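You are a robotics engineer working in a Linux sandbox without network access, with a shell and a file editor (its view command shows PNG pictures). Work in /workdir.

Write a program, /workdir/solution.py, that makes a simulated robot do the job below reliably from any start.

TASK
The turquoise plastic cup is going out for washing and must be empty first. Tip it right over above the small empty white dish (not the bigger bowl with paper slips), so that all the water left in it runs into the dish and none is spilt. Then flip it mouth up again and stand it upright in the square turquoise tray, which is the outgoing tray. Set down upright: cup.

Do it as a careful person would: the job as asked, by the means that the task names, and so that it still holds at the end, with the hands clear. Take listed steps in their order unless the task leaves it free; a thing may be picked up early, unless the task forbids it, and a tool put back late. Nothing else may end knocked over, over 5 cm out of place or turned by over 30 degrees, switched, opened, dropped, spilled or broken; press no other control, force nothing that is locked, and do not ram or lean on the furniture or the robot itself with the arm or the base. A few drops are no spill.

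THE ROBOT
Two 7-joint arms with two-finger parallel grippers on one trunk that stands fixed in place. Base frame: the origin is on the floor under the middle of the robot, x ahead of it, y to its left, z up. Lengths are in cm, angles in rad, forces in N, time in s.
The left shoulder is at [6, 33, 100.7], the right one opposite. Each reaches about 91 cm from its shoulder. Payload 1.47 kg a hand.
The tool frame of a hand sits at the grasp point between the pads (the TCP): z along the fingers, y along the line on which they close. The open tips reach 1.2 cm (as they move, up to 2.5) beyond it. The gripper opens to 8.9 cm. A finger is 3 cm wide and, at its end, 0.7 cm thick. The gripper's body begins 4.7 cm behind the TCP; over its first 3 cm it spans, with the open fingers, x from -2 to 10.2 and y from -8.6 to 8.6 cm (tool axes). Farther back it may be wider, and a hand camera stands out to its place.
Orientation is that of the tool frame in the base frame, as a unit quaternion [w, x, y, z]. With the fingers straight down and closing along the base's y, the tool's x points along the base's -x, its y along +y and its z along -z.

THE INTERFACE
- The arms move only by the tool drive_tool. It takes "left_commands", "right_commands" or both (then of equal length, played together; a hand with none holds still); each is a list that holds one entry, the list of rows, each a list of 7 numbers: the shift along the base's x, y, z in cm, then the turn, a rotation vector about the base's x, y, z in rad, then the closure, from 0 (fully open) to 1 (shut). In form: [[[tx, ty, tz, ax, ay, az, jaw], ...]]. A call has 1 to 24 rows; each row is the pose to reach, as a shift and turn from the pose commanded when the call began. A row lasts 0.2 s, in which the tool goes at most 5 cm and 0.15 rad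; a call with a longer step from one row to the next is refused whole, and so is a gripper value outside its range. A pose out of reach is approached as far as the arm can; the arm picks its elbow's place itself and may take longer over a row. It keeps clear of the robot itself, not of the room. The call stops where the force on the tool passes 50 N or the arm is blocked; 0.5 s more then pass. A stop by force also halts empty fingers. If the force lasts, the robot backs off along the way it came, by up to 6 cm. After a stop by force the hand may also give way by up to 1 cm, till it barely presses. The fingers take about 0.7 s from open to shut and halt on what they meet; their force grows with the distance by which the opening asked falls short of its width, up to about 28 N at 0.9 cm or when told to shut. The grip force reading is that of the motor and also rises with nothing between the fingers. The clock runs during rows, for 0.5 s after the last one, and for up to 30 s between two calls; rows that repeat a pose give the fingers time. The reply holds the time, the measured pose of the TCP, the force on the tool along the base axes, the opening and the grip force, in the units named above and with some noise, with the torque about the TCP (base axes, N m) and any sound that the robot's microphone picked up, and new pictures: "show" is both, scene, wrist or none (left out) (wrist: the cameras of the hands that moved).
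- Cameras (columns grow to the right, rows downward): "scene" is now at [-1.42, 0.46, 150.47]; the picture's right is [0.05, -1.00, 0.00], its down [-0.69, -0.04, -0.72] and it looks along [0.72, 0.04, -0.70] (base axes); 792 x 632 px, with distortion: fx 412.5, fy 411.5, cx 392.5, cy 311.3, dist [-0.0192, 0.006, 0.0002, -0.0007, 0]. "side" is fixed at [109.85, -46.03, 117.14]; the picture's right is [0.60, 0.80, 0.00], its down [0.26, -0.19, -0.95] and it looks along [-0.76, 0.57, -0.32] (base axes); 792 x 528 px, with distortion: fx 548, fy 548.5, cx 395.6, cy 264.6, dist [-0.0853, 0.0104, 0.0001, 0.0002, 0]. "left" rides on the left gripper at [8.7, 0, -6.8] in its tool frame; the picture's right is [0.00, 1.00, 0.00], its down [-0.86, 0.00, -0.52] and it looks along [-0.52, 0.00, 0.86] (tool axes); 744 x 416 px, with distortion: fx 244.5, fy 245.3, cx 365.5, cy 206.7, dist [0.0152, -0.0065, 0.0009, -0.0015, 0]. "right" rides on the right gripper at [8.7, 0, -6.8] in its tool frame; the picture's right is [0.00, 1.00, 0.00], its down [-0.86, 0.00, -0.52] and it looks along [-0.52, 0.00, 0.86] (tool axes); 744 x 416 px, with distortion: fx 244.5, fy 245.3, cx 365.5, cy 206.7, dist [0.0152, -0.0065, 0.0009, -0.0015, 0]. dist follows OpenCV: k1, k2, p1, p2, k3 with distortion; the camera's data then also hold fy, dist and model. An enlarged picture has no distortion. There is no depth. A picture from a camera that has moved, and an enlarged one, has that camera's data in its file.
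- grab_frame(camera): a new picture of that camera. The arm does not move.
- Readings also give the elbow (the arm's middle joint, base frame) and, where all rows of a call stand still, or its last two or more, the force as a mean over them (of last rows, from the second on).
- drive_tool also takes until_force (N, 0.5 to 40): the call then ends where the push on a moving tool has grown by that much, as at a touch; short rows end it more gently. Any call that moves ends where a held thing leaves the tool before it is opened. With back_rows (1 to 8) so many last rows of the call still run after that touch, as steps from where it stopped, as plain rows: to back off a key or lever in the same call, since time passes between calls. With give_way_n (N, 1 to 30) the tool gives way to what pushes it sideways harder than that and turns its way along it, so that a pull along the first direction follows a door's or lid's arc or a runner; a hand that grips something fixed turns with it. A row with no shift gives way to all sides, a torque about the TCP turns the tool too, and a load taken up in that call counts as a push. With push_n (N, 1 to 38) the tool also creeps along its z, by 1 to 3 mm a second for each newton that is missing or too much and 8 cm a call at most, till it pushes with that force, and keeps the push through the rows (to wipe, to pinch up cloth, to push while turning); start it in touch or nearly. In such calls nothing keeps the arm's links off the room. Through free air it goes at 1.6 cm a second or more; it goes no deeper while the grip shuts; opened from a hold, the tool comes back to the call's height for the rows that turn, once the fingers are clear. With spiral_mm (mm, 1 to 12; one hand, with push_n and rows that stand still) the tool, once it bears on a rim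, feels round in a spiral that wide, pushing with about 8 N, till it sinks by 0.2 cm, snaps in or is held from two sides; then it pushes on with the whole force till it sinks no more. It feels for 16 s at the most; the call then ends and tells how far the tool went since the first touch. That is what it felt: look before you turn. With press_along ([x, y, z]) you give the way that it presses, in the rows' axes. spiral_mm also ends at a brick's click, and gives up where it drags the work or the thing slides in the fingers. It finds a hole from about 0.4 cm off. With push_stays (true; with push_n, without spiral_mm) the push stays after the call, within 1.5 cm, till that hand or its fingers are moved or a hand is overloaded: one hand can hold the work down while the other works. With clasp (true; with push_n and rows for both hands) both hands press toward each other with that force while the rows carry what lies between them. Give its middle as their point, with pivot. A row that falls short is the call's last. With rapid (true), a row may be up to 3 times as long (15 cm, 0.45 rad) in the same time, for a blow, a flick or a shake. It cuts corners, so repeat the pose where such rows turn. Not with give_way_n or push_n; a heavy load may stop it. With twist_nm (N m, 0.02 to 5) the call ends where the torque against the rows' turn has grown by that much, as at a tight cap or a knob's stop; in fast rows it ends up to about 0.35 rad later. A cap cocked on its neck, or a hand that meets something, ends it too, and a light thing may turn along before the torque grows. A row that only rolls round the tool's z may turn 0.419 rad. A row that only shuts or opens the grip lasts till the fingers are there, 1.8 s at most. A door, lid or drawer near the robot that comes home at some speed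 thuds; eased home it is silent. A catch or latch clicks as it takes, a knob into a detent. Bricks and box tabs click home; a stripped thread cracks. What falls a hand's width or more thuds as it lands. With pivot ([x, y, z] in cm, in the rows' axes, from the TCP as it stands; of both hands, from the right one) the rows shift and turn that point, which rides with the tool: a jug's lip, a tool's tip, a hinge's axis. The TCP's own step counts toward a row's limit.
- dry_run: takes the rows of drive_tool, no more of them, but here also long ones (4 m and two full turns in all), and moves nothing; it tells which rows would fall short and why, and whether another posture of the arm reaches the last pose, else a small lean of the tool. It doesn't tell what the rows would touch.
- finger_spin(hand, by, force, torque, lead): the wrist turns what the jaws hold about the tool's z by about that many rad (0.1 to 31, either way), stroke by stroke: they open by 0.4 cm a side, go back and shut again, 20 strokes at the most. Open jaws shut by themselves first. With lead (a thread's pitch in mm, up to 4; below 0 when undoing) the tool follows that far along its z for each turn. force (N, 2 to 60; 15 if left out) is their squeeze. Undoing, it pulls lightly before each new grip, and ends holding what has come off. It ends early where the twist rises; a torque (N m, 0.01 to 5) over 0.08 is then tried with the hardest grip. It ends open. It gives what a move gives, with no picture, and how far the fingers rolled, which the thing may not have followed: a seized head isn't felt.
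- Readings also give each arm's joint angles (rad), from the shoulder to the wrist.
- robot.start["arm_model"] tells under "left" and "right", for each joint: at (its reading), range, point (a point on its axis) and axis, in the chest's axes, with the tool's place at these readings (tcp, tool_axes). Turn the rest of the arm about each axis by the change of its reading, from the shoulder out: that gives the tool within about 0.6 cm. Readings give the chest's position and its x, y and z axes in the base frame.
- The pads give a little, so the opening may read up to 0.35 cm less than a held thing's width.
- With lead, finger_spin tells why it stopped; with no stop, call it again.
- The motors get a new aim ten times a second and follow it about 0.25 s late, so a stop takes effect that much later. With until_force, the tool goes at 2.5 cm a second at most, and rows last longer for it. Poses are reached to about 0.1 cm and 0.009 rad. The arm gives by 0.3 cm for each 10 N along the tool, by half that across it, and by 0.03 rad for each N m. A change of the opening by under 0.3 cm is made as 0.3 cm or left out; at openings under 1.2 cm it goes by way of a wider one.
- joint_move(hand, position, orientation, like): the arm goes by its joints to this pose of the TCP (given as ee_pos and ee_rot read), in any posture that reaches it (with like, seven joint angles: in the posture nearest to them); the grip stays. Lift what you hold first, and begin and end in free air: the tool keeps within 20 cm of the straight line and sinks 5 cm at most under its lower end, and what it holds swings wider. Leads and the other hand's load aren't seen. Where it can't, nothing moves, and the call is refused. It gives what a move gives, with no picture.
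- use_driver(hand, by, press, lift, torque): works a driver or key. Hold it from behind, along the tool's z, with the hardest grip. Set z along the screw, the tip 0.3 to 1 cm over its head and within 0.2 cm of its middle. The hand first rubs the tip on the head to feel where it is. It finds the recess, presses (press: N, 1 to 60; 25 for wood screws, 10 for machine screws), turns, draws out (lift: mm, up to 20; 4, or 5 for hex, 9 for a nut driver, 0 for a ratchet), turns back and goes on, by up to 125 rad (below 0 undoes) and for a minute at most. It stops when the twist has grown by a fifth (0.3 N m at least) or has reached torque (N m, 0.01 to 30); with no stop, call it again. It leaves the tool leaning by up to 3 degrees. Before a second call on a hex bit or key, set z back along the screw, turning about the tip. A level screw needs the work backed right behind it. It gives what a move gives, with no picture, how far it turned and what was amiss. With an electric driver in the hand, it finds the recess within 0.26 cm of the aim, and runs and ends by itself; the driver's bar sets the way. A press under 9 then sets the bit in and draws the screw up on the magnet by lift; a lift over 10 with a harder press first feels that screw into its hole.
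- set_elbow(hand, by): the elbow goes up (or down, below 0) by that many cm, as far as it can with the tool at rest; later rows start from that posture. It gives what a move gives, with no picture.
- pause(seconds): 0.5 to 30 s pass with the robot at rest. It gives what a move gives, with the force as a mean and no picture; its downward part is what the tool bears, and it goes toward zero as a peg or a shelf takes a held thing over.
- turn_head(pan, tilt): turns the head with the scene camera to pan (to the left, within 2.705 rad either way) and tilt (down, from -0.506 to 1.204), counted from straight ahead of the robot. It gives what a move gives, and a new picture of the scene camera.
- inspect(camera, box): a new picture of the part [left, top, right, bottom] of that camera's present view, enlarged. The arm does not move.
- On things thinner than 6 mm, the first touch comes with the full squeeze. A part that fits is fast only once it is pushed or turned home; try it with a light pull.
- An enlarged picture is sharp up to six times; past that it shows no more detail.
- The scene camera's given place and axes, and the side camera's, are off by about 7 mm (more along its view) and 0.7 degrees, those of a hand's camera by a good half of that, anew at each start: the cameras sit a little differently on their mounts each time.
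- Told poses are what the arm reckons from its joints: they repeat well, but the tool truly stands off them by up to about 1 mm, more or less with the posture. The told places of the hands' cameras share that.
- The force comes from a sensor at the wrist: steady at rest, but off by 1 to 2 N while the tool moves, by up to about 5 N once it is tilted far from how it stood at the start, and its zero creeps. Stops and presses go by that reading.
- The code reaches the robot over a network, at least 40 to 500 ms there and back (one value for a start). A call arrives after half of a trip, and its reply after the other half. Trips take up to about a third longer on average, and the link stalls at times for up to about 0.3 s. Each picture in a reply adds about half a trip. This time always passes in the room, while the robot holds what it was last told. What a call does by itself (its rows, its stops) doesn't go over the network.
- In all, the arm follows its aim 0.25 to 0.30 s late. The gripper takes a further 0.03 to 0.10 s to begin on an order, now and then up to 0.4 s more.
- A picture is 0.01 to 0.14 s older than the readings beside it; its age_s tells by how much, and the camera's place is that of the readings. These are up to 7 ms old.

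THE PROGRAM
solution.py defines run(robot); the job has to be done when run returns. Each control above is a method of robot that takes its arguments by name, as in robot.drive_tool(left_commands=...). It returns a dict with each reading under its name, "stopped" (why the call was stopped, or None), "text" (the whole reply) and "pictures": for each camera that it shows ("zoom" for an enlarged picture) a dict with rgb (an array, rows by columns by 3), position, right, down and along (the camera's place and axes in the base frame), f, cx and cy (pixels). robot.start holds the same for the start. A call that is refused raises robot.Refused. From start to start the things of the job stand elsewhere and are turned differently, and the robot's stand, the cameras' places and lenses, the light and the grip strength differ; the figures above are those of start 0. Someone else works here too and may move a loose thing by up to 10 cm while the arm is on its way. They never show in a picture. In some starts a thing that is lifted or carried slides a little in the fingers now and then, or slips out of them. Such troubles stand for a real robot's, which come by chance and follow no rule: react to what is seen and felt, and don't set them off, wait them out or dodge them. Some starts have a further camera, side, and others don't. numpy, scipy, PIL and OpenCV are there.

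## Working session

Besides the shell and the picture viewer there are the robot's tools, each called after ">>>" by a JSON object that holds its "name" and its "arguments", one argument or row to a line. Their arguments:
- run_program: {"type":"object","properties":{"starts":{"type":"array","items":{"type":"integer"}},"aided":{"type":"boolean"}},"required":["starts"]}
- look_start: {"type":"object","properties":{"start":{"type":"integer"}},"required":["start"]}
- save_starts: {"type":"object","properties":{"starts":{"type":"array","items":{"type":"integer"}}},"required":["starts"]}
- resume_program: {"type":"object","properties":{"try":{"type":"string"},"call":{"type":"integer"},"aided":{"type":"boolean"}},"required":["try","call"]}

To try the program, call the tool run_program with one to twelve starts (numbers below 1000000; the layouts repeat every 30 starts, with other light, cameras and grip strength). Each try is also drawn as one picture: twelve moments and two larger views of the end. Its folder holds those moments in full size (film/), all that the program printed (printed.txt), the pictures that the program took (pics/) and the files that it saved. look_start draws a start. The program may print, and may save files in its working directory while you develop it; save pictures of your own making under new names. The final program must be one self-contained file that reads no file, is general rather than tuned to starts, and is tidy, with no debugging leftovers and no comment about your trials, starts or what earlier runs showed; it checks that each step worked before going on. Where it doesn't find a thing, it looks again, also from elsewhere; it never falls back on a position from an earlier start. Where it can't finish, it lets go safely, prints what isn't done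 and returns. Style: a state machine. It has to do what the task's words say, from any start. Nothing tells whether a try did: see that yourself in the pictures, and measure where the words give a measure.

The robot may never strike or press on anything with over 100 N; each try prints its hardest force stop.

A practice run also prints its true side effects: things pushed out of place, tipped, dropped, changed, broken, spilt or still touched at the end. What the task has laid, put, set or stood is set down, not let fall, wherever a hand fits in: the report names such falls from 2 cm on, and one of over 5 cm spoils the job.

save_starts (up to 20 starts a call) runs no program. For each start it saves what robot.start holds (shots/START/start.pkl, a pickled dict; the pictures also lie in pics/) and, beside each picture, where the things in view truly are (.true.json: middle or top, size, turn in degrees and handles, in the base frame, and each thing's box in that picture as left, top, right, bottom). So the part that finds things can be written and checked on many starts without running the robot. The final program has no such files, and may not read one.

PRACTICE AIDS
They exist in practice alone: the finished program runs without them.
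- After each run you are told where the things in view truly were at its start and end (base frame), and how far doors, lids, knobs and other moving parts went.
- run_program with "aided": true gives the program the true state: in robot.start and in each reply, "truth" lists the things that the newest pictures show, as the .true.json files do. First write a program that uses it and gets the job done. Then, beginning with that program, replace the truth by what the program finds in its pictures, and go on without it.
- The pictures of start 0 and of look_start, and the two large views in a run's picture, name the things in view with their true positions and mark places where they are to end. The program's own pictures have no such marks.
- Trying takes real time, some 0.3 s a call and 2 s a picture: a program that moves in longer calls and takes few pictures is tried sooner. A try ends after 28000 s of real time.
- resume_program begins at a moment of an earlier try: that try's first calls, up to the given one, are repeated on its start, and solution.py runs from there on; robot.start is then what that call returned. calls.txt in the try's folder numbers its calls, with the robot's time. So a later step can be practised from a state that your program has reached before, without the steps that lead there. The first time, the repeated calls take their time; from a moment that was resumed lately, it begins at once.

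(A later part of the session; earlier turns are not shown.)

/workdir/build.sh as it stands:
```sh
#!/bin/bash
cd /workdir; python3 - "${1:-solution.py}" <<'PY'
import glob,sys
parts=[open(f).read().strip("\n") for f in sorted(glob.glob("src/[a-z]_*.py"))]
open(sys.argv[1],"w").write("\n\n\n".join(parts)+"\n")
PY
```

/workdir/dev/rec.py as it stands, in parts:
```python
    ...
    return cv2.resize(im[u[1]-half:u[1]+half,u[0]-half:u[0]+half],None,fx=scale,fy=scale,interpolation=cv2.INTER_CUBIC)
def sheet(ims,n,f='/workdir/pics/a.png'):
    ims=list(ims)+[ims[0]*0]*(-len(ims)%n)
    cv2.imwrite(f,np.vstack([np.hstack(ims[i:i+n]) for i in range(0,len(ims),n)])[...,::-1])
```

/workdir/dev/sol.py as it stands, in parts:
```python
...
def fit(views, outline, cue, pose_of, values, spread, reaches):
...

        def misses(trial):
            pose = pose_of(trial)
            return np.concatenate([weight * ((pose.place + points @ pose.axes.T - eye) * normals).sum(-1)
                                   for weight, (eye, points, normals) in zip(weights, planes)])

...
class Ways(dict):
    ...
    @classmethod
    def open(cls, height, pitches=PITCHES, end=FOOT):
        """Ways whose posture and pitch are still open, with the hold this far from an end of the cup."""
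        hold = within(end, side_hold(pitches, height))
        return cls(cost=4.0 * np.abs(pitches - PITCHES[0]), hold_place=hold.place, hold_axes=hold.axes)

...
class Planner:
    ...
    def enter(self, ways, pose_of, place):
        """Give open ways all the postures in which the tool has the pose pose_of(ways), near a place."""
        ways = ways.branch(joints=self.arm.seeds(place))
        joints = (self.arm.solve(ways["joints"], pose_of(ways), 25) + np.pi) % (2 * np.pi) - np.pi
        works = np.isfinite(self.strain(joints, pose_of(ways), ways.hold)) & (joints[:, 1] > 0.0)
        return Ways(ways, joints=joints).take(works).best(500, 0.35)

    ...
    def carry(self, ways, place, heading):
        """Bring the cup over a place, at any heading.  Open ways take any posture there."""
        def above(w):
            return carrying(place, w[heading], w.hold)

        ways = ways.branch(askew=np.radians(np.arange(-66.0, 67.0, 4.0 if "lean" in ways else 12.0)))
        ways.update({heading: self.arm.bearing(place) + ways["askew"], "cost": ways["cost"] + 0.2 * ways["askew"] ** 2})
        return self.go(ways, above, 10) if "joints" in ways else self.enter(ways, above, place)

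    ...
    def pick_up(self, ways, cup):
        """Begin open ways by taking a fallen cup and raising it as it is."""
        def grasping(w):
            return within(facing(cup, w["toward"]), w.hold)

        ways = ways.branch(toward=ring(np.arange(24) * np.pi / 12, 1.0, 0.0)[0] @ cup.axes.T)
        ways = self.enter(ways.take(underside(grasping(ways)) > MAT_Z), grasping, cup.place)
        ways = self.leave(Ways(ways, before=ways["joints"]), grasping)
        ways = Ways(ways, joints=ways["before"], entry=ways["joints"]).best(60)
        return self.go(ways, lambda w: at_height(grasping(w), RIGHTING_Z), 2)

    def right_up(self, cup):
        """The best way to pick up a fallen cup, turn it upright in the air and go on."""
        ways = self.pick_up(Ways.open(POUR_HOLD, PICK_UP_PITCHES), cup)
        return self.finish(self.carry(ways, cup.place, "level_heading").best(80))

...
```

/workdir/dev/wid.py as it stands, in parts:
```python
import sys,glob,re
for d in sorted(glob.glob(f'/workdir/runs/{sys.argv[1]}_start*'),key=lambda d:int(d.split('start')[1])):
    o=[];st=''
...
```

```bash
cd /workdir; sed -i 's/Ways\.open(/Ways.undecided(/g; s/def open(cls/def undecided(cls/; s/Give open ways/Give undecided ways/; s/Open ways take/Undecided ways take/; s/Begin open ways/Begin undecided ways/' src/c_plan.py src/e_job.py; sed -i 's/def misses(trial)/def misses(guess)/; s/pose = pose_of(trial)/pose = pose_of(guess)/' src/b_vision.py; grep -n -i "open ways\|undecided" src/*.py; ./devbuild.sh; awk 'length>120{print FNR": "length}' dev/sol.py; grep -n "^_MOVE\|^_DROP" dev/wrap.py; cat dev/sum.sh
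```

```text
src/c_plan.py:176:    def undecided(cls, height, pitches=PITCHES, end=FOOT):
src/c_plan.py:295:        """Give undecided ways all the postures in which the tool has the pose pose_of(ways), near a place."""
src/c_plan.py:313:        """Bring the cup over a place, at any heading.  Undecided ways take any posture there."""
src/c_plan.py:357:        """Begin undecided ways by taking a fallen cup and raising it as it is."""
src/c_plan.py:369:        ways = self.pick_up(Ways.undecided(POUR_HOLD, PICK_UP_PITCHES), cup)
src/c_plan.py:377:        ways = self.pick_up(Ways.undecided(POUR_HOLD, PICK_UP_PITCHES, MOUTH), cup).best(20)
src/e_job.py:218:            return self.planner(hand).put(Ways.undecided(CARRY_HOLD), self.tray).best(120)
src/e_job.py:219:        return self.planner(hand).pour(Ways.undecided(POUR_HOLD))
67:_DROP = False
82:_MOVE = False
#!/bin/bash
for d in /workdir/runs/$1_start*; do echo "== $(basename $d): $(grep -E '^[A-Z_]+$' $d/log.txt | cut -c1-9 | tr 'A-Z\n' 'a-z ' | sed 's/look_afre survey take_watc plan approach grasp lift route carry_to_ pour turn_up route carry_to_ set_down release check finish/PLAIN/')"; grep -E "MOVED|SETBACK|REFUSED|Traceback|None" $d/log.txt | cut -c1-${2:-170} | head -${3:-8}; done
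```

>>> {"name": "run_program", "arguments": {
  "starts": [94,96,98,105,113,116],
  "aided": true
}}

```text
start 94: the program ran to its end; ended at 109 s after 49 calls; force stops 0; side effects: none; picture: runs/020_start94/film.png
truly, at the start (base frame, cm): brush water cup middle [60.1, 19.8, 79.9], turned -26.0 degrees; white sorting dish middle [77.8, 24.2, 77.4], turned -114.0 degrees; scrap tray top [56.7, -14.5, 75.4], turned 143.0 degrees; teal album cover middle [62.9, 44.2, 81.8], turned to -0.0 degrees (shut 0.0, open 150.0); purple tasselled tag middle [66.0, 40.5, 83.2], turned -90.0 degrees; winter mini album middle [66.6, 43.3, 82.1], turned -90.0 degrees; pocket album page middle [66.1, 40.0, 80.7], turned to 0.0 degrees (shut 0.0, open 120.0); lilac vellum scrap middle [58.6, 39.3, 75.6], its own corners [[56.5, 41.3, 75.6], [57.9, 38.4, 75.6], [60.5, 36.7, 75.6], [59.3, 40.7, 75.6]], 100% lying open; scrap tray middle [56.7, -14.5, 76.5], turned 143.0 degrees; pale blue album page middle [69.4, 39.7, 81.3], turned to 0.0 degrees (shut 0.0, open 120.0); thick yarn strands middle [71.0, 44.5, 84.8], turned to -0.0 degrees (shut 0.0, open 170.0); blue album back cover middle [70.7, 36.8, 81.4], turned to 0.0 degrees (shut 0.0, open 120.0); silver yarn wrap middle [72.9, 43.9, 86.0], turned to 0.0 degrees (shut 0.0, open 170.0); round album tag middle [65.6, 47.9, 80.2], turned to 0.0 degrees (shut 0.0, open 150.0)
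truly, at the end (base frame, cm): brush water cup middle [56.0, -14.5, 79.7], turned -80.0 degrees; white sorting dish middle [77.8, 24.2, 77.4], turned -114.0 degrees; scrap tray top [56.7, -14.5, 75.4], turned 143.0 degrees
truly, parts that move: teal album cover turns from 0 (shut) to 150 (open) degrees: -0 at the start, -0 to -0 on the way, -0 at the end; pocket album page turns from 0 (shut) to 120 (open) degrees: 0 at the start, 0 to 0 on the way, 0 at the end; pale blue album page turns from 0 (shut) to 120 (open) degrees: 0 at the start, 0 to 0 on the way, 0 at the end; thick yarn strands turns from 0 (shut) to 170 (open) degrees: -0 at the start, -0 to -0 on the way, -0 at the end; blue album back cover turns from 0 (shut) to 120 (open) degrees: 0 at the start, 0 to 0 on the way, 0 at the end; silver yarn wrap turns from 0 (shut) to 170 (open) degrees: 0 at the start, 0 to 0 on the way, 0 at the end; round album tag turns from 0 (shut) to 150 (open) degrees: 0 at the start, 0 to 0 on the way, 0 at the end; long yarn tassel turns from 0 (shut) to 190 (open) degrees: -0 at the start, -0 to -0 on the way, -0 at the end
Done: the cup is empty and stands in the tray.

start 96: the program ran to its end; ended at 121 s after 55 calls; force stops 0; side effects: none; picture: runs/020_start96/film.png
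truly, at the start (base frame, cm): brush water cup middle [63.1, 11.1, 79.9], turned 19.0 degrees; white sorting dish middle [84.8, 30.1, 77.4], turned 121.0 degrees; scrap tray top [64.6, -12.4, 75.4], turned -92.0 degrees; scrap tray middle [64.6, -12.4, 76.5], turned -92.0 degrees
truly, at the end (base frame, cm): brush water cup middle [64.5, -12.6, 79.7], turned -16.0 degrees; white sorting dish middle [84.8, 30.1, 77.4], turned 121.0 degrees; scrap tray top [64.6, -12.4, 75.4], turned -92.0 degrees
truly, parts that move: blue album back cover turns from 0 (shut) to 120 (open) degrees: 0 at the start, 0 to 0 on the way, 0 at the end; pocket album page turns from 0 (shut) to 120 (open) degrees: 0 at the start, 0 to 0 on the way, 0 at the end; pale blue album page turns from 0 (shut) to 120 (open) degrees: 0 at the start, 0 to 0 on the way, 0 at the end; teal album cover turns from 0 (shut) to 150 (open) degrees: -0 at the start, -0 to -0 on the way, -0 at the end; silver yarn wrap turns from 0 (shut) to 170 (open) degrees: 0 at the start, 0 to 0 on the way, 0 at the end; thick yarn strands turns from 0 (shut) to 170 (open) degrees: -0 at the start, -0 to -0 on the way, -0 at the end; long yarn tassel turns from 0 (shut) to 190 (open) degrees: -0 at the start, -0 to -0 on the way, -0 at the end; upper yarn knot turns from 0 (shut) to 190 (open) degrees: 0 at the start, 0 to 0 on the way, 0 at the end
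Done: the cup is empty and stands in the tray.

start 98: the program ran to its end; ended at 105 s after 49 calls; force stops 0; side effects: none; picture: runs/020_start98/film.png
truly, at the start (base frame, cm): brush water cup middle [67.5, 7.4, 79.9], turned 137.0 degrees; white sorting dish middle [85.4, 24.1, 77.4], turned 160.0 degrees; scrap tray top [65.5, -26.6, 75.4], turned -12.0 degrees
truly, at the end (base frame, cm): brush water cup middle [65.5, -26.8, 79.7], turned 106.0 degrees; white sorting dish middle [85.4, 24.1, 77.4], turned 160.0 degrees; scrap tray top [65.5, -26.6, 75.4], turned -13.0 degrees
truly, parts that move: blue album back cover turns from 0 (shut) to 120 (open) degrees: 0 at the start, 0 to 0 on the way, 0 at the end; pocket album page turns from 0 (shut) to 120 (open) degrees: 0 at the start, 0 to 0 on the way, 0 at the end; pale blue album page turns from 0 (shut) to 120 (open) degrees: 0 at the start, 0 to 0 on the way, 0 at the end; teal album cover turns from 0 (shut) to 150 (open) degrees: -0 at the start, -0 to -0 on the way, -0 at the end; silver yarn wrap turns from 0 (shut) to 170 (open) degrees: 0 at the start, 0 to 0 on the way, 0 at the end; thick yarn strands turns from 0 (shut) to 170 (open) degrees: -0 at the start, -0 to -0 on the way, -0 at the end; long yarn tassel turns from 0 (shut) to 190 (open) degrees: -0 at the start, -0 to -0 on the way, -0 at the end; upper yarn knot turns from 0 (shut) to 190 (open) degrees: 0 at the start, 0 to 0 on the way, 0 at the end
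Done: the cup is empty and stands in the tray.

start 105: the program ran to its end; ended at 113 s after 52 calls; force stops 0; side effects: none; picture: runs/020_start105/film.png
truly, at the start (base frame, cm): brush water cup middle [34.2, 0.0, 79.9], turned 39.0 degrees; white sorting dish middle [36.7, 19.6, 77.4], turned -120.0 degrees; scrap tray top [74.0, -18.6, 75.4], turned -94.0 degrees; blue album back cover middle [45.7, 31.8, 81.4], turned to 0.0 degrees (shut 0.0, open 120.0); purple tasselled tag middle [41.0, 35.5, 83.2], turned -90.0 degrees; silver yarn wrap middle [48.0, 38.9, 86.0], turned to 0.0 degrees (shut 0.0, open 170.0); pale blue album page middle [44.4, 34.7, 81.3], turned to 0.0 degrees (shut 0.0, open 120.0); pocket album page middle [41.1, 35.0, 80.7], turned to 0.0 degrees (shut 0.0, open 120.0); thick yarn strands middle [46.1, 39.5, 84.8], turned to -0.0 degrees (shut 0.0, open 170.0); winter mini album middle [41.6, 38.3, 82.1], turned -90.0 degrees; upper yarn knot middle [49.0, 40.6, 86.0], turned to 0.0 degrees (shut 0.0, open 190.0); teal album cover middle [38.0, 39.2, 81.8], turned to -0.0 degrees (shut 0.0, open 150.0); long yarn tassel middle [48.1, 38.3, 83.0], turned to -0.0 degrees (shut 0.0, open 190.0); lilac vellum scrap middle [33.6, 34.3, 75.6], its own corners [[31.5, 36.3, 75.6], [32.9, 33.4, 75.6], [35.5, 31.7, 75.6], [34.4, 35.7, 75.6]], 100% lying open; sheer ribbon end middle [50.9, 41.6, 83.5], its own corners [[50.8, 41.4, 85.6], [52.0, 42.1, 81.8], [50.9, 41.7, 81.5], [49.8, 41.2, 85.2]], 20% lying open; round album tag middle [40.6, 42.9, 80.2], turned to 0.0 degrees (shut 0.0, open 150.0)
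truly, at the end (base frame, cm): brush water cup middle [74.0, -18.5, 79.7], turned -8.0 degrees; white sorting dish middle [36.7, 19.6, 77.4], turned -120.0 degrees; scrap tray top [74.0, -18.6, 75.4], turned -94.0 degrees; silver yarn wrap middle [48.0, 38.9, 86.0], turned to 0.0 degrees (shut 0.0, open 170.0); thick yarn strands middle [46.1, 39.5, 84.8], turned to -0.0 degrees (shut 0.0, open 170.0); upper yarn knot middle [49.0, 40.6, 86.0], turned to 0.0 degrees (shut 0.0, open 190.0); purple tasselled tag middle [41.0, 35.5, 83.2], turned -90.0 degrees; teal album cover middle [38.0, 39.2, 81.8], turned to -0.0 degrees (shut 0.0, open 150.0); winter mini album middle [41.6, 38.3, 82.1], turned -90.0 degrees; long yarn tassel middle [48.1, 38.3, 83.0], turned to -0.0 degrees (shut 0.0, open 190.0); pale blue album page middle [44.4, 34.7, 81.3], turned to 0.0 degrees (shut 0.0, open 120.0); blue album back cover middle [45.7, 31.8, 81.4], turned to 0.0 degrees (shut 0.0, open 120.0); pocket album page middle [41.1, 35.0, 80.7], turned to 0.0 degrees (shut 0.0, open 120.0); sheer ribbon end middle [50.9, 41.6, 83.5], its own corners [[50.8, 41.4, 85.6], [52.0, 42.1, 81.8], [50.9, 41.7, 81.5], [49.8, 41.2, 85.2]], 20% lying open; round album tag middle [40.6, 42.9, 80.2], turned to 0.0 degrees (shut 0.0, open 150.0); lilac vellum scrap middle [33.6, 34.3, 75.6], its own corners [[31.5, 36.3, 75.6], [32.9, 33.4, 75.6], [35.5, 31.7, 75.6], [34.4, 35.7, 75.6]], 100% lying open
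truly, parts that move: blue album back cover turns from 0 (shut) to 120 (open) degrees: 0 at the start, 0 to 0 on the way, 0 at the end; silver yarn wrap turns from 0 (shut) to 170 (open) degrees: 0 at the start, 0 to 0 on the way, 0 at the end; pale blue album page turns from 0 (shut) to 120 (open) degrees: 0 at the start, 0 to 0 on the way, 0 at the end; pocket album page turns from 0 (shut) to 120 (open) degrees: 0 at the start, 0 to 0 on the way, 0 at the end; thick yarn strands turns from 0 (shut) to 170 (open) degrees: -0 at the start, -0 to -0 on the way, -0 at the end; upper yarn knot turns from 0 (shut) to 190 (open) degrees: 0 at the start, 0 to 0 on the way, 0 at the end; teal album cover turns from 0 (shut) to 150 (open) degrees: -0 at the start, -0 to -0 on the way, -0 at the end; long yarn tassel turns from 0 (shut) to 190 (open) degrees: -0 at the start, -0 to -0 on the way, -0 at the end
Done: the cup is empty and stands in the tray.

start 113: the program ran to its end; ended at 114 s after 56 calls; force stops 0; side effects: none; picture: runs/020_start113/film.png
truly, at the start (base frame, cm): brush water cup middle [76.8, 9.0, 79.9], turned 103.0 degrees; white sorting dish middle [84.5, 23.9, 77.4], turned -43.0 degrees; scrap tray top [69.8, -21.1, 75.4], turned -51.0 degrees; purple tasselled tag middle [66.0, 35.5, 83.2], turned -90.0 degrees; teal album cover middle [63.0, 39.2, 81.8], turned to -0.0 degrees (shut 0.0, open 150.0); lilac vellum scrap middle [58.6, 34.3, 75.6], its own corners [[56.5, 36.3, 75.6], [57.9, 33.4, 75.6], [60.5, 31.7, 75.6], [59.4, 35.7, 75.6]], 100% lying open; winter mini album middle [66.6, 38.3, 82.1], turned -90.0 degrees; pocket album page middle [66.1, 35.0, 80.7], turned to 0.0 degrees (shut 0.0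, open 120.0); pale blue album page middle [69.4, 34.6, 81.3], turned to 0.0 degrees (shut 0.0, open 120.0); blue album back cover middle [70.7, 31.8, 81.4], turned to 0.0 degrees (shut 0.0, open 120.0); thick yarn strands middle [71.1, 39.5, 84.8], turned to -0.0 degrees (shut 0.0, open 170.0); round album tag middle [65.6, 42.9, 80.2], turned to 0.0 degrees (shut 0.0, open 150.0); silver yarn wrap middle [73.0, 38.9, 86.0], turned to 0.0 degrees (shut 0.0, open 170.0); upper yarn knot middle [74.0, 40.6, 86.0], turned to 0.0 degrees (shut 0.0, open 190.0); long yarn tassel middle [73.1, 38.3, 83.0], turned to -0.0 degrees (shut 0.0, open 190.0)
truly, at the end (base frame, cm): brush water cup middle [69.5, -21.3, 79.7], turned 81.0 degrees; white sorting dish middle [84.5, 23.9, 77.4], turned -43.0 degrees; scrap tray top [69.8, -21.1, 75.4], turned -51.0 degrees; teal album cover middle [63.0, 39.2, 81.8], turned to -0.0 degrees (shut 0.0, open 150.0)
truly, parts that move: teal album cover turns from 0 (shut) to 150 (open) degrees: -0 at the start, -0 to -0 on the way, -0 at the end; pocket album page turns from 0 (shut) to 120 (open) degrees: 0 at the start, 0 to 0 on the way, 0 at the end; pale blue album page turns from 0 (shut) to 120 (open) degrees: 0 at the start, 0 to 0 on the way, 0 at the end; blue album back cover turns from 0 (shut) to 120 (open) degrees: 0 at the start, 0 to 0 on the way, 0 at the end; thick yarn strands turns from 0 (shut) to 170 (open) degrees: -0 at the start, -0 to -0 on the way, -0 at the end; round album tag turns from 0 (shut) to 150 (open) degrees: 0 at the start, 0 to 0 on the way, 0 at the end; silver yarn wrap turns from 0 (shut) to 170 (open) degrees: 0 at the start, 0 to 0 on the way, 0 at the end; upper yarn knot turns from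 0 (shut) to 190 (open) degrees: 0 at the start, 0 to 0 on the way, 0 at the end
Done: the cup is empty and stands in the tray.

start 116: the program ran to its end; ended at 111 s after 56 calls; force stops 0; side effects: none; picture: runs/020_start116/film.png
truly, at the start (base frame, cm): brush water cup middle [65.7, 0.9, 79.9], turned -124.0 degrees; white sorting dish middle [71.3, 24.3, 77.4], turned -106.0 degrees; scrap tray top [56.4, -27.6, 75.4], turned 99.0 degrees; purple tasselled tag middle [61.0, 40.5, 83.2], turned -90.0 degrees
truly, at the end (base frame, cm): brush water cup middle [56.2, -27.4, 79.7], turned -172.0 degrees; white sorting dish middle [71.3, 24.3, 77.4], turned -106.0 degrees; scrap tray top [56.4, -27.6, 75.4], turned 99.0 degrees; purple tasselled tag middle [61.0, 40.5, 83.2], turned -90.0 degrees; teal album cover middle [58.0, 44.2, 81.8], turned to -0.0 degrees (shut 0.0, open 150.0); winter mini album middle [61.6, 43.3, 82.1], turned -90.0 degrees; pocket album page middle [61.1, 40.0, 80.7], turned to 0.0 degrees (shut 0.0, open 120.0)
truly, parts that move: blue album back cover turns from 0 (shut) to 120 (open) degrees: 0 at the start, 0 to 0 on the way, 0 at the end; pale blue album page turns from 0 (shut) to 120 (open) degrees: 0 at the start, 0 to 0 on the way, 0 at the end; silver yarn wrap turns from 0 (shut) to 170 (open) degrees: 0 at the start, 0 to 0 on the way, 0 at the end; pocket album page turns from 0 (shut) to 120 (open) degrees: 0 at the start, 0 to 0 on the way, 0 at the end; thick yarn strands turns from 0 (shut) to 170 (open) degrees: -0 at the start, -0 to -0 on the way, -0 at the end; upper yarn knot turns from 0 (shut) to 190 (open) degrees: 0 at the start, 0 to 0 on the way, 0 at the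 end; long yarn tassel turns from 0 (shut) to 190 (open) degrees: -0 at the start, -0 to -0 on the way, -0 at the end; teal album cover turns from 0 (shut) to 150 (open) degrees: -0 at the start, -0 to -0 on the way, -0 at the end
Done: the cup is empty and stands in the tray.
```

```bash
cd /workdir; dev/sum.sh 020; for s in 96 98 116 113; do echo $s; awk '/^[A-Z_]+$/{s=$0} s=="CARRY_TO_DISH" && /locate/{print substr($0,1,160)}' runs/020_start$s/log.txt; done
```

```text
== 020_start105: PLAIN 
   locate ['right', 'left', 'scene'] dish moved None at [36.75 19.48] err [ 0.05 -0.12];
== 020_start113: PLAIN 
   locate ['left', 'right', 'scene'] dish moved None at [84.44 24.15] err [-0.06  0.25];
   locate ['left', 'right', 'scene'] tray moved None at [ 69.69 -21.08] err [-0.11  0.02];
== 020_start116: PLAIN 
   locate ['right', 'left', 'scene'] dish moved None at [71.18 24.27] err [-0.12 -0.03];
   locate ['right', 'left', 'scene'] tray moved None at [ 56.21 -27.65] err [-0.19 -0.05];
== 020_start94: PLAIN 
== 020_start96: PLAIN 
   locate ['left', 'right', 'scene'] dish moved None at [84.63 30.02] err [-0.17 -0.08];
== 020_start98: PLAIN 
96
   locate ['left', 'right', 'scene'] dish moved None at [84.63 30.02] err [-0.17 -0.08];
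   locate ['left'] dish moved 0.21 at [84.71 30.03] err [-0.09 -0.07];
98
   locate ['left', 'right'] dish moved 0.43 at [85.16 24.19] err [-0.24  0.09];
116
   locate ['right', 'left', 'scene'] dish moved None at [71.18 24.27] err [-0.12 -0.03];
   locate ['right'] dish moved 0.26 at [71.27 24.24] err [-0.03 -0.06];
113
   locate ['left', 'right', 'scene'] dish moved None at [84.44 24.15] err [-0.06  0.25];
   locate ['left'] dish moved 0.26 at [84.52 24.21] err [0.02 0.31];
```

```bash
cd /workdir; ./build.sh; python3 -m py_compile solution.py; grep -c "_LOG\|pickle\|truth" solution.py; wc -l solution.py; md5sum solution.py; cp solution.py dev/final_v1.py
```

```text
0
1536 solution.py
8f16186c805b49e778c29e52f011d493  solution.py
```

>>> {"name": "run_program", "arguments": {
  "starts": [1200,1231,1262,1293,1324,1355,1386,1417,1448,1479]
}}

```text
start 1200: the program ran to its end; ended at 120 s after 52 calls; force stops 0; side effects: none; picture: runs/021_start1200/film.png
truly, at the start (base frame, cm): brush water cup middle [70.9, 6.9, 79.9], turned -40.0 degrees; white sorting dish middle [52.4, 18.0, 77.4], turned -139.0 degrees; scrap tray top [55.1, -15.8, 75.4], turned -144.0 degrees; scrap tray middle [55.1, -15.8, 76.5], turned -144.0 degrees
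truly, at the end (base frame, cm): brush water cup middle [54.9, -15.7, 79.7], turned -74.0 degrees; white sorting dish middle [52.4, 18.0, 77.4], turned -139.0 degrees; scrap tray top [55.1, -15.8, 75.4], turned -144.0 degrees; purple tasselled tag middle [61.0, 40.5, 83.2], turned -90.0 degrees; teal album cover middle [58.0, 44.2, 81.8], turned to -0.0 degrees (shut 0.0, open 150.0); winter mini album middle [61.6, 43.3, 82.1], turned -90.0 degrees; pocket album page middle [61.1, 40.0, 80.7], turned to 0.0 degrees (shut 0.0, open 120.0)
truly, parts that move: blue album back cover turns from 0 (shut) to 120 (open) degrees: 0 at the start, 0 to 0 on the way, 0 at the end; pale blue album page turns from 0 (shut) to 120 (open) degrees: 0 at the start, 0 to 0 on the way, 0 at the end; silver yarn wrap turns from 0 (shut) to 170 (open) degrees: 0 at the start, 0 to 0 on the way, 0 at the end; pocket album page turns from 0 (shut) to 120 (open) degrees: 0 at the start, 0 to 0 on the way, 0 at the end; thick yarn strands turns from 0 (shut) to 170 (open) degrees: -0 at the start, -0 to -0 on the way, -0 at the end; upper yarn knot turns from 0 (shut) to 190 (open) degrees: 0 at the start, 0 to 0 on the way, 0 at the end; long yarn tassel turns from 0 (shut) to 190 (open) degrees: -0 at the start, -0 to -0 on the way, -0 at the end; teal album cover turns from 0 (shut) to 150 (open) degrees: -0 at the start, -0 to -0 on the way, -0 at the end
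Done: the cup is empty and stands in the tray.

start 1231: the program ran to its end; ended at 117 s after 51 calls; force stops 0; side effects: none; picture: runs/021_start1231/film.png
truly, at the start (base frame, cm): brush water cup middle [50.0, 17.8, 79.9], turned 27.0 degrees; white sorting dish middle [63.9, 3.0, 77.4], turned -175.0 degrees; scrap tray top [77.0, -13.9, 75.4], turned -110.0 degrees
truly, at the end (base frame, cm): brush water cup middle [77.7, -14.3, 79.7], turned -20.0 degrees; white sorting dish middle [63.9, 3.0, 77.4], turned -175.0 degrees; scrap tray top [77.0, -13.9, 75.4], turned -110.0 degrees; purple tasselled tag middle [61.0, 40.5, 83.2], turned -90.0 degrees; teal album cover middle [57.9, 44.2, 81.8], turned to -0.0 degrees (shut 0.0, open 150.0); winter mini album middle [61.6, 43.3, 82.1], turned -90.0 degrees; pocket album page middle [61.1, 40.0, 80.7], turned to 0.0 degrees (shut 0.0, open 120.0)
truly, parts that move: blue album back cover turns from 0 (shut) to 120 (open) degrees: 0 at the start, 0 to 0 on the way, 0 at the end; pale blue album page turns from 0 (shut) to 120 (open) degrees: 0 at the start, 0 to 0 on the way, 0 at the end; silver yarn wrap turns from 0 (shut) to 170 (open) degrees: 0 at the start, 0 to 0 on the way, 0 at the end; pocket album page turns from 0 (shut) to 120 (open) degrees: 0 at the start, 0 to 0 on the way, 0 at the end; thick yarn strands turns from 0 (shut) to 170 (open) degrees: -0 at the start, -0 to -0 on the way, -0 at the end; upper yarn knot turns from 0 (shut) to 190 (open) degrees: 0 at the start, 0 to 0 on the way, 0 at the end; long yarn tassel turns from 0 (shut) to 190 (open) degrees: -0 at the start, -0 to -0 on the way, -0 at the end; teal album cover turns from 0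 (shut) to 150 (open) degrees: -0 at the start, -0 to -0 on the way, -0 at the end
Done: the cup is empty and stands in the tray.

start 1262: the program ran to its end; ended at 113 s after 52 calls; force stops 0; side effects: none; picture: runs/021_start1262/film.png
truly, at the start (base frame, cm): brush water cup middle [80.6, 18.0, 79.9], turned -114.0 degrees; white sorting dish middle [64.9, 14.3, 77.4], turned -33.0 degrees; scrap tray top [57.1, -16.2, 75.4], turned -7.0 degrees; scrap tray middle [57.1, -16.2, 76.5], turned -7.0 degrees; button middle [63.0, -46.0, 79.9], slid to -0.0 (shut 0.0, open 0.2)
truly, at the end (base frame, cm): brush water cup middle [57.1, -16.1, 79.7], turned -179.0 degrees; white sorting dish middle [64.9, 14.3, 77.4], turned -33.0 degrees; scrap tray top [57.1, -16.2, 75.4], turned -7.0 degrees
truly, parts that move: button slides from 0 (shut) to 2 (open) mm: -0 at the start, -0 to -0 on the way, -0 at the end; blue album back cover turns from 0 (shut) to 120 (open) degrees: 0 at the start, 0 to 0 on the way, 0 at the end; pale blue album page turns from 0 (shut) to 120 (open) degrees: 0 at the start, 0 to 0 on the way, 0 at the end; pocket album page turns from 0 (shut) to 120 (open) degrees: 0 at the start, 0 to 0 on the way, 0 at the end; silver yarn wrap turns from 0 (shut) to 170 (open) degrees: 0 at the start, 0 to 0 on the way, 0 at the end; thick yarn strands turns from 0 (shut) to 170 (open) degrees: -0 at the start, -0 to -0 on the way, -0 at the end; teal album cover turns from 0 (shut) to 150 (open) degrees: -0 at the start, -0 to -0 on the way, -0 at the end; long yarn tassel turns from 0 (shut) to 190 (open) degrees: -0 at the start, -0 to -0 on the way, -0 at the end
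Done: the cup is empty and stands in the tray.

start 1293: the program ran to its end; ended at 117 s after 50 calls; force stops 0; side effects: none; picture: runs/021_start1293/film.png
truly, at the start (base frame, cm): brush water cup middle [51.2, -0.4, 79.9], turned -49.0 degrees; white sorting dish middle [75.5, 4.3, 77.4], turned -79.0 degrees; scrap tray top [52.2, -20.5, 75.4], turned -149.0 degrees; scrap tray middle [52.2, -20.5, 76.5], turned -149.0 degrees
truly, at the end (base frame, cm): brush water cup middle [52.3, -20.6, 79.7], turned -81.0 degrees; white sorting dish middle [75.5, 4.3, 77.4], turned -79.0 degrees; scrap tray top [52.2, -20.5, 75.4], turned -149.0 degrees; purple tasselled tag middle [61.0, 40.5, 83.2], turned -90.0 degrees; teal album cover middle [58.0, 44.2, 81.8], turned to -0.0 degrees (shut 0.0, open 150.0); winter mini album middle [61.6, 43.3, 82.1], turned -90.0 degrees; pocket album page middle [61.1, 40.0, 80.7], turned to 0.0 degrees (shut 0.0, open 120.0)
truly, parts that move: blue album back cover turns from 0 (shut) to 120 (open) degrees: 0 at the start, 0 to 0 on the way, 0 at the end; pale blue album page turns from 0 (shut) to 120 (open) degrees: 0 at the start, 0 to 0 on the way, 0 at the end; silver yarn wrap turns from 0 (shut) to 170 (open) degrees: 0 at the start, 0 to 0 on the way, 0 at the end; pocket album page turns from 0 (shut) to 120 (open) degrees: 0 at the start, 0 to 0 on the way, 0 at the end; thick yarn strands turns from 0 (shut) to 170 (open) degrees: -0 at the start, -0 to -0 on the way, -0 at the end; upper yarn knot turns from 0 (shut) to 190 (open) degrees: 0 at the start, 0 to 0 on the way, 0 at the end; long yarn tassel turns from 0 (shut) to 190 (open) degrees: -0 at the start, -0 to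 -0 on the way, -0 at the end; teal album cover turns from 0 (shut) to 150 (open) degrees: -0 at the start, -0 to -0 on the way, -0 at the end
Done: the cup is empty and stands in the tray.

start 1324: the program ran to its end; ended at 167 s after 79 calls; force stops 0; side effects: none; picture: runs/021_start1324/film.png
truly, at the start (base frame, cm): brush water cup middle [60.1, 19.8, 79.9], turned -26.0 degrees; white sorting dish middle [77.8, 24.2, 77.4], turned -114.0 degrees; scrap tray top [56.7, -14.5, 75.4], turned 143.0 degrees; teal album cover middle [63.0, 44.2, 81.8], turned to -0.0 degrees (shut 0.0, open 150.0); purple tasselled tag middle [66.0, 40.5, 83.2], turned -90.0 degrees; winter mini album middle [66.6, 43.3, 82.1], turned -90.0 degrees; pocket album page middle [66.1, 40.0, 80.7], turned to 0.0 degrees (shut 0.0, open 120.0); thick yarn strands middle [71.1, 44.5, 84.8], turned to -0.0 degrees (shut 0.0, open 170.0); silver yarn wrap middle [73.0, 43.9, 86.0], turned to 0.0 degrees (shut 0.0, open 170.0); pale blue album page middle [69.4, 39.6, 81.3], turned to 0.0 degrees (shut 0.0, open 120.0); lilac vellum scrap middle [58.6, 39.3, 75.6], its own corners [[56.5, 41.3, 75.6], [57.9, 38.4, 75.6], [60.5, 36.7, 75.6], [59.4, 40.7, 75.6]], 100% lying open; round album tag middle [65.6, 47.9, 80.2], turned to 0.0 degrees (shut 0.0, open 150.0); upper yarn knot middle [74.0, 45.6, 86.0], turned to 0.0 degrees (shut 0.0, open 190.0); blue album back cover middle [70.7, 36.8, 81.4], turned to 0.0 degrees (shut 0.0, open 120.0); long yarn tassel middle [73.1, 43.3, 83.0], turned to -0.0 degrees (shut 0.0, open 190.0); sheer ribbon end middle [75.9, 46.6, 83.5], its own corners [[75.8, 46.4, 85.6], [77.0, 47.1, 81.8], [75.9, 46.7, 81.5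], [74.8, 46.2, 85.2]], 20% lying open
truly, at the end (base frame, cm): brush water cup middle [56.3, -14.8, 79.7], turned -92.0 degrees; white sorting dish middle [77.8, 24.2, 77.4], turned -114.0 degrees; scrap tray top [56.7, -14.5, 75.4], turned 143.0 degrees
truly, parts that move: teal album cover turns from 0 (shut) to 150 (open) degrees: -0 at the start, -0 to -0 on the way, -0 at the end; pocket album page turns from 0 (shut) to 120 (open) degrees: 0 at the start, 0 to 0 on the way, 0 at the end; thick yarn strands turns from 0 (shut) to 170 (open) degrees: -0 at the start, -0 to -0 on the way, -0 at the end; silver yarn wrap turns from 0 (shut) to 170 (open) degrees: 0 at the start, 0 to 0 on the way, 0 at the end; pale blue album page turns from 0 (shut) to 120 (open) degrees: 0 at the start, 0 to 0 on the way, 0 at the end; round album tag turns from 0 (shut) to 150 (open) degrees: 0 at the start, 0 to 0 on the way, 0 at the end; upper yarn knot turns from 0 (shut) to 190 (open) degrees: 0 at the start, 0 to 0 on the way, 0 at the end; blue album back cover turns from 0 (shut) to 120 (open) degrees: 0 at the start, 0 to 0 on the way, 0 at the end
Done: the cup is empty and stands in the tray.

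start 1355: the program ran to its end; ended at 122 s after 47 calls; force stops 0; side effects: none; picture: runs/021_start1355/film.png
truly, at the start (base frame, cm): brush water cup middle [55.0, 2.5, 79.9], turned 136.0 degrees; white sorting dish middle [74.4, 3.1, 77.4], turned 36.0 degrees; scrap tray top [58.3, -29.1, 75.4], turned 65.0 degrees
truly, at the end (base frame, cm): brush water cup middle [58.2, -29.2, 79.7], turned 122.0 degrees; white sorting dish middle [74.4, 3.1, 77.4], turned 36.0 degrees; scrap tray top [58.3, -29.1, 75.4], turned 65.0 degrees; teal album cover middle [63.0, 39.2, 81.8], turned to -0.0 degrees (shut 0.0, open 150.0)
truly, parts that move: blue album back cover turns from 0 (shut) to 120 (open) degrees: 0 at the start, 0 to 0 on the way, 0 at the end; pale blue album page turns from 0 (shut) to 120 (open) degrees: 0 at the start, 0 to 0 on the way, 0 at the end; pocket album page turns from 0 (shut) to 120 (open) degrees: 0 at the start, 0 to 0 on the way, 0 at the end; silver yarn wrap turns from 0 (shut) to 170 (open) degrees: 0 at the start, 0 to 0 on the way, 0 at the end; thick yarn strands turns from 0 (shut) to 170 (open) degrees: -0 at the start, -0 to -0 on the way, -0 at the end; teal album cover turns from 0 (shut) to 150 (open) degrees: -0 at the start, -0 to -0 on the way, -0 at the end; upper yarn knot turns from 0 (shut) to 190 (open) degrees: 0 at the start, 0 to 0 on the way, 0 at the end; long yarn tassel turns from 0 (shut) to 190 (open) degrees: -0 at the start, -0 to -0 on the way, -0 at the end
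Done: the cup is empty and stands in the tray.

start 1386: the program ran to its end; ended at 115 s after 54 calls; force stops 0; side effects: none; picture: runs/021_start1386/film.png
truly, at the start (base frame, cm): brush water cup middle [63.1, 11.1, 79.9], turned 19.0 degrees; white sorting dish middle [84.8, 30.1, 77.4], turned 121.0 degrees; scrap tray top [64.6, -12.4, 75.4], turned -92.0 degrees; scrap tray middle [64.6, -12.4, 76.5], turned -92.0 degrees
truly, at the end (base frame, cm): brush water cup middle [64.6, -12.6, 79.7], turned -13.0 degrees; white sorting dish middle [84.8, 30.1, 77.4], turned 121.0 degrees; scrap tray top [64.6, -12.4, 75.4], turned -92.0 degrees
truly, parts that move: blue album back cover turns from 0 (shut) to 120 (open) degrees: 0 at the start, 0 to 0 on the way, 0 at the end; pocket album page turns from 0 (shut) to 120 (open) degrees: 0 at the start, 0 to 0 on the way, 0 at the end; pale blue album page turns from 0 (shut) to 120 (open) degrees: 0 at the start, 0 to 0 on the way, 0 at the end; teal album cover turns from 0 (shut) to 150 (open) degrees: -0 at the start, -0 to -0 on the way, -0 at the end; silver yarn wrap turns from 0 (shut) to 170 (open) degrees: 0 at the start, 0 to 0 on the way, 0 at the end; thick yarn strands turns from 0 (shut) to 170 (open) degrees: -0 at the start, -0 to -0 on the way, -0 at the end; long yarn tassel turns from 0 (shut) to 190 (open) degrees: -0 at the start, -0 to -0 on the way, -0 at the end; upper yarn knot turns from 0 (shut) to 190 (open) degrees: 0 at the start, 0 to 0 on the way, 0 at the end
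Done: the cup is empty and stands in the tray.

start 1417: the program ran to its end; ended at 110 s after 50 calls; force stops 0; side effects: none; picture: runs/021_start1417/film.png
truly, at the start (base frame, cm): brush water cup middle [68.9, 9.2, 79.9], turned -21.0 degrees; white sorting dish middle [63.9, 24.2, 77.4], turned -26.0 degrees; scrap tray top [82.5, -10.4, 75.4], turned -167.0 degrees; purple tasselled tag middle [66.0, 45.5, 83.2], turned -90.0 degrees
truly, at the end (base frame, cm): brush water cup middle [82.6, -10.3, 79.7], turned -67.0 degrees; white sorting dish middle [63.9, 24.2, 77.4], turned -26.0 degrees; scrap tray top [82.5, -10.4, 75.4], turned -167.0 degrees
truly, parts that move: blue album back cover turns from 0 (shut) to 120 (open) degrees: 0 at the start, 0 to 0 on the way, 0 at the end; pale blue album page turns from 0 (shut) to 120 (open) degrees: 0 at the start, 0 to 0 on the way, 0 at the end; pocket album page turns from 0 (shut) to 120 (open) degrees: 0 at the start, 0 to 0 on the way, 0 at the end; silver yarn wrap turns from 0 (shut) to 170 (open) degrees: 0 at the start, 0 to 0 on the way, 0 at the end; thick yarn strands turns from 0 (shut) to 170 (open) degrees: -0 at the start, -0 to -0 on the way, -0 at the end; teal album cover turns from 0 (shut) to 150 (open) degrees: -0 at the start, -0 to -0 on the way, -0 at the end; long yarn tassel turns from 0 (shut) to 190 (open) degrees: -0 at the start, -0 to -0 on the way, -0 at the end; upper yarn knot turns from 0 (shut) to 190 (open) degrees: 0 at the start, 0 to 0 on the way, 0 at the end
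Done: the cup is empty and stands in the tray.

start 1448: the program ran to its end; ended at 133 s after 65 calls; force stops 0; side effects: none; picture: runs/021_start1448/film.png
truly, at the start (base frame, cm): brush water cup middle [67.5, 7.4, 79.9], turned 137.0 degrees; white sorting dish middle [85.4, 24.1, 77.4], turned 160.0 degrees; scrap tray top [65.5, -26.6, 75.4], turned -12.0 degrees
truly, at the end (base frame, cm): brush water cup middle [65.6, -26.6, 79.7], turned 110.0 degrees; white sorting dish middle [85.4, 24.1, 77.4], turned 160.0 degrees; scrap tray top [65.5, -26.6, 75.4], turned -12.0 degrees
truly, parts that move: blue album back cover turns from 0 (shut) to 120 (open) degrees: 0 at the start, 0 to 0 on the way, 0 at the end; pocket album page turns from 0 (shut) to 120 (open) degrees: 0 at the start, 0 to 0 on the way, 0 at the end; pale blue album page turns from 0 (shut) to 120 (open) degrees: 0 at the start, 0 to 0 on the way, 0 at the end; teal album cover turns from 0 (shut) to 150 (open) degrees: -0 at the start, -0 to -0 on the way, -0 at the end; silver yarn wrap turns from 0 (shut) to 170 (open) degrees: 0 at the start, 0 to 0 on the way, 0 at the end; thick yarn strands turns from 0 (shut) to 170 (open) degrees: -0 at the start, -0 to -0 on the way, -0 at the end; upper yarn knot turns from 0 (shut) to 190 (open) degrees: 0 at the start, 0 to 0 on the way, 0 at the end; round album tag turns from 0 (shut) to 150 (open) degrees: 0 at the start, 0 to 0 on the way, 0 at the end
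Done: the cup is empty and stands in the tray.

start 1479: the program ran to its end; ended at 112 s after 50 calls; force stops 0; side effects: none; picture: runs/021_start1479/film.png
truly, at the start (base frame, cm): brush water cup middle [60.5, 25.6, 79.9], turned -4.0 degrees; white sorting dish middle [76.1, 29.5, 77.4], turned -1.0 degrees; scrap tray top [68.3, -12.9, 75.4], turned -74.0 degrees; purple tasselled tag middle [61.0, 45.5, 83.2], turned -90.0 degrees; teal album cover middle [58.0, 49.2, 81.8], turned to -0.0 degrees (shut 0.0, open 150.0); lilac vellum scrap middle [53.6, 44.3, 75.6], its own corners [[51.5, 46.3, 75.6], [52.9, 43.4, 75.6], [55.5, 41.7, 75.6], [54.4, 45.7, 75.6]], 100% lying open; pocket album page middle [61.1, 45.0, 80.7], turned to 0.0 degrees (shut 0.0, open 120.0); winter mini album middle [61.6, 48.3, 82.1], turned -90.0 degrees; blue album back cover middle [65.7, 41.8, 81.4], turned to 0.0 degrees (shut 0.0, open 120.0); pale blue album page middle [64.4, 44.6, 81.3], turned to 0.0 degrees (shut 0.0, open 120.0); thick yarn strands middle [66.1, 49.5, 84.8], turned to -0.0 degrees (shut 0.0, open 170.0); silver yarn wrap middle [68.0, 48.9, 86.0], turned to 0.0 degrees (shut 0.0, open 170.0); round album tag middle [60.6, 52.9, 80.2], turned to 0.0 degrees (shut 0.0, open 150.0)
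truly, at the end (base frame, cm): brush water cup middle [68.4, -12.8, 79.7], turned -48.0 degrees; white sorting dish middle [76.1, 29.5, 77.4], turned -1.0 degrees; scrap tray top [68.3, -12.9, 75.4], turned -74.0 degrees; button middle [58.0, -41.0, 79.9], slid to -0.0 (shut 0.0, open 0.2); purple tasselled tag middle [61.0, 45.5, 83.2], turned -90.0 degrees; teal album cover middle [58.0, 49.2, 81.8], turned to -0.0 degrees (shut 0.0, open 150.0)
truly, parts that move: teal album cover turns from 0 (shut) to 150 (open) degrees: -0 at the start, -0 to -0 on the way, -0 at the end; pocket album page turns from 0 (shut) to 120 (open) degrees: 0 at the start, 0 to 0 on the way, 0 at the end; blue album back cover turns from 0 (shut) to 120 (open) degrees: 0 at the start, 0 to 0 on the way, 0 at the end; pale blue album page turns from 0 (shut) to 120 (open) degrees: 0 at the start, 0 to 0 on the way, 0 at the end; thick yarn strands turns from 0 (shut) to 170 (open) degrees: -0 at the start, -0 to -0 on the way, -0 at the end; silver yarn wrap turns from 0 (shut) to 170 (open) degrees: 0 at the start, 0 to 0 on the way, 0 at the end; round album tag turns from 0 (shut) to 150 (open) degrees: 0 at the start, 0 to 0 on the way, 0 at the end; long yarn tassel turns from 0 (shut) to 190 (open) degrees: -0 at the start, -0 to -0 on the way, -0 at the end
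Done: the cup is empty and stands in the tray.
```

View /workdir/runs/021_start1324/film.png

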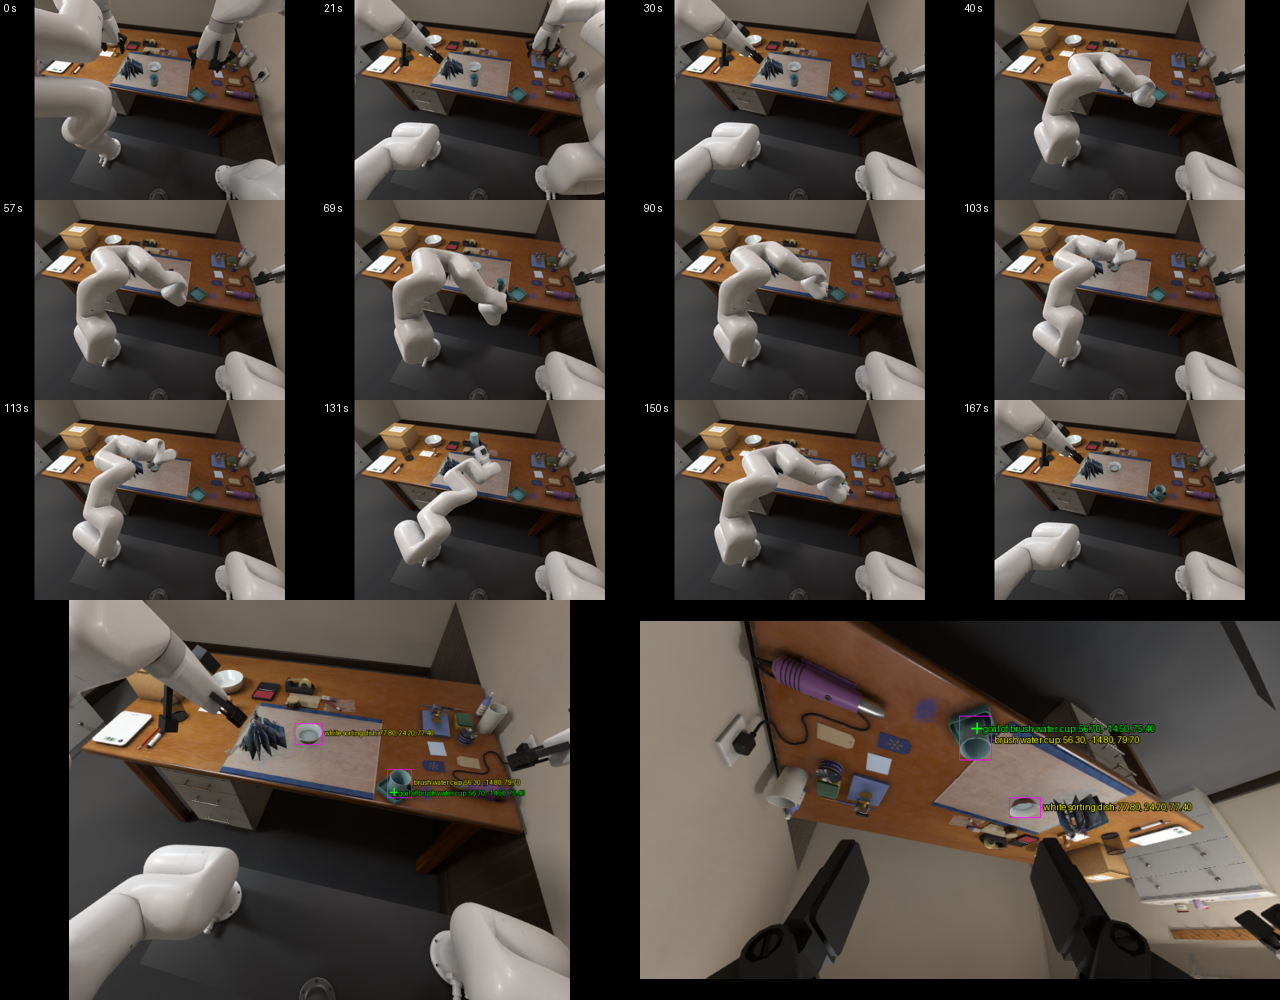

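```bash
cd /workdir; ls runs/021_start1324 runs/021_start1324/film; ls runs/021_start1324/pics | tail -8; head -c 1500 runs/021_start1324/calls.txt
```

```text
runs/021_start1324:
calls.txt
film
film.png
pics
printed.txt
solution.py

runs/021_start1324/film:
00_0s.png
01_21s.png
02_30s.png
03_40s.png
04_57s.png
05_69s.png
06_90s.png
07_103s.png
08_113s.png
09_131s.png
10_150s.png
11_167s.png
084_right.json
084_right.png
088_left.json
088_left.png
089_right.json
089_right.png
099_left.json
099_left.png
1 0.2 s grab_frame
2 0.5 s grab_frame
3 4.7 s joint_move
4 8.7 s joint_move
5 11.0 s joint_move
6 11.2 s grab_frame
7 11.9 s grab_frame
8 20.7 s joint_move
9 28.2 s joint_move
10 28.4 s grab_frame
11 29.0 s grab_frame
12 29.7 s grab_frame
13 35.2 s joint_move
14 37.0 s joint_move
15 37.2 s grab_frame
16 37.5 s grab_frame
17 40.4 s drive_tool
18 40.5 s grab_frame
19 41.8 s drive_tool
20 44.5 s drive_tool
21 44.6 s grab_frame
22 46.2 s drive_tool
23 47.7 s drive_tool
24 50.0 s drive_tool
25 50.1 s grab_frame
26 56.8 s drive_tool
27 60.1 s drive_tool
28 60.2 s grab_frame
29 61.9 s drive_tool
30 65.3 s drive_tool
31 66.8 s drive_tool
32 69.3 s drive_tool
33 70.8 s drive_tool
34 73.2 s drive_tool
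35 75.3 s joint_move
36 77.4 s joint_move
37 77.5 s grab_frame
38 83.3 s joint_move
39 83.4 s grab_frame
40 86.1 s drive_tool
41 86.2 s grab_frame
42 87.6 s drive_tool
43 90.3 s drive_tool
44 90.4 s grab_frame
45 91.9 s drive_tool
46 93.4 s drive_tool
47 95.7 s drive_tool
48 95.8 s grab_frame
49 100.2 s drive_tool
50 103.5 s drive_tool
51 103.6 s grab_frame
52 104.3 s grab_frame
53 104.7 s grab_frame
54 108.5 s drive_tool
55 108.7 s grab_frame
56 112.8 s drive_tool
57 114.1 s drive_tool
58 118.6 s drive_tool
59 123.2 s drive_tool
60 127.7 s drive_tool
61 131.3 s pause
62 135.7 s drive_tool
63 140.0 s drive_tool
64 141.2 s drive_tool
65 141.4 s grab_frame
66 142.1 s grab_frame
67 146.4 s drive_tool
68 150.1 s drive_tool
69 150.2 s grab_frame
70 150.5 s grab_frame
71 151.9 s drive_tool
72 1
```

```bash
cd /workdir; cat > dev/endsheet.py <<'EOF'
import sys,glob,json,cv2,numpy as np,re
rows=[]
for d in sorted(glob.glob(f'/workdir/runs/{sys.argv[1]}_start*')):
    ps=sorted(glob.glob(d+'/pics/*.png')); hand=[p for p in ps if 'left' in p or 'right' in p]
    def teal(p):
        im=cv2.imread(p).astype(float)[220:400,270:470]; return ((im[...,1]>1.15*im[...,2])).mean()
    held=[p for p in hand if teal(p)>0.45]
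    a=cv2.imread(held[0])[176:416,246:486]; b=cv2.imread(held[-1])[176:416,246:486]
    e=cv2.imread(sorted(glob.glob(d+'/film/*.png'))[-1]); h,w=e.shape[:2]
    e=cv2.resize(e[int(.16*h):int(.62*h),int(.25*w):int(.8*w)],(360,240),interpolation=cv2.INTER_CUBIC)
    r=np.hstack([np.clip(a*1.5,0,255).astype(np.uint8),np.clip(b*1.5,0,255).astype(np.uint8),e]); cv2.putText(r,d.split('start')[-1],(4,20),0,0.7,(0,255,255),2); rows.append(r)
rows+=[rows[0]*0]*(len(rows)%2)
cv2.imwrite('/workdir/pics/a.png',np.vstack([np.hstack(rows[i:i+2]) for i in range(0,len(rows),2)]))
EOF
python3 dev/endsheet.py 021
```

```text
(no output)
```

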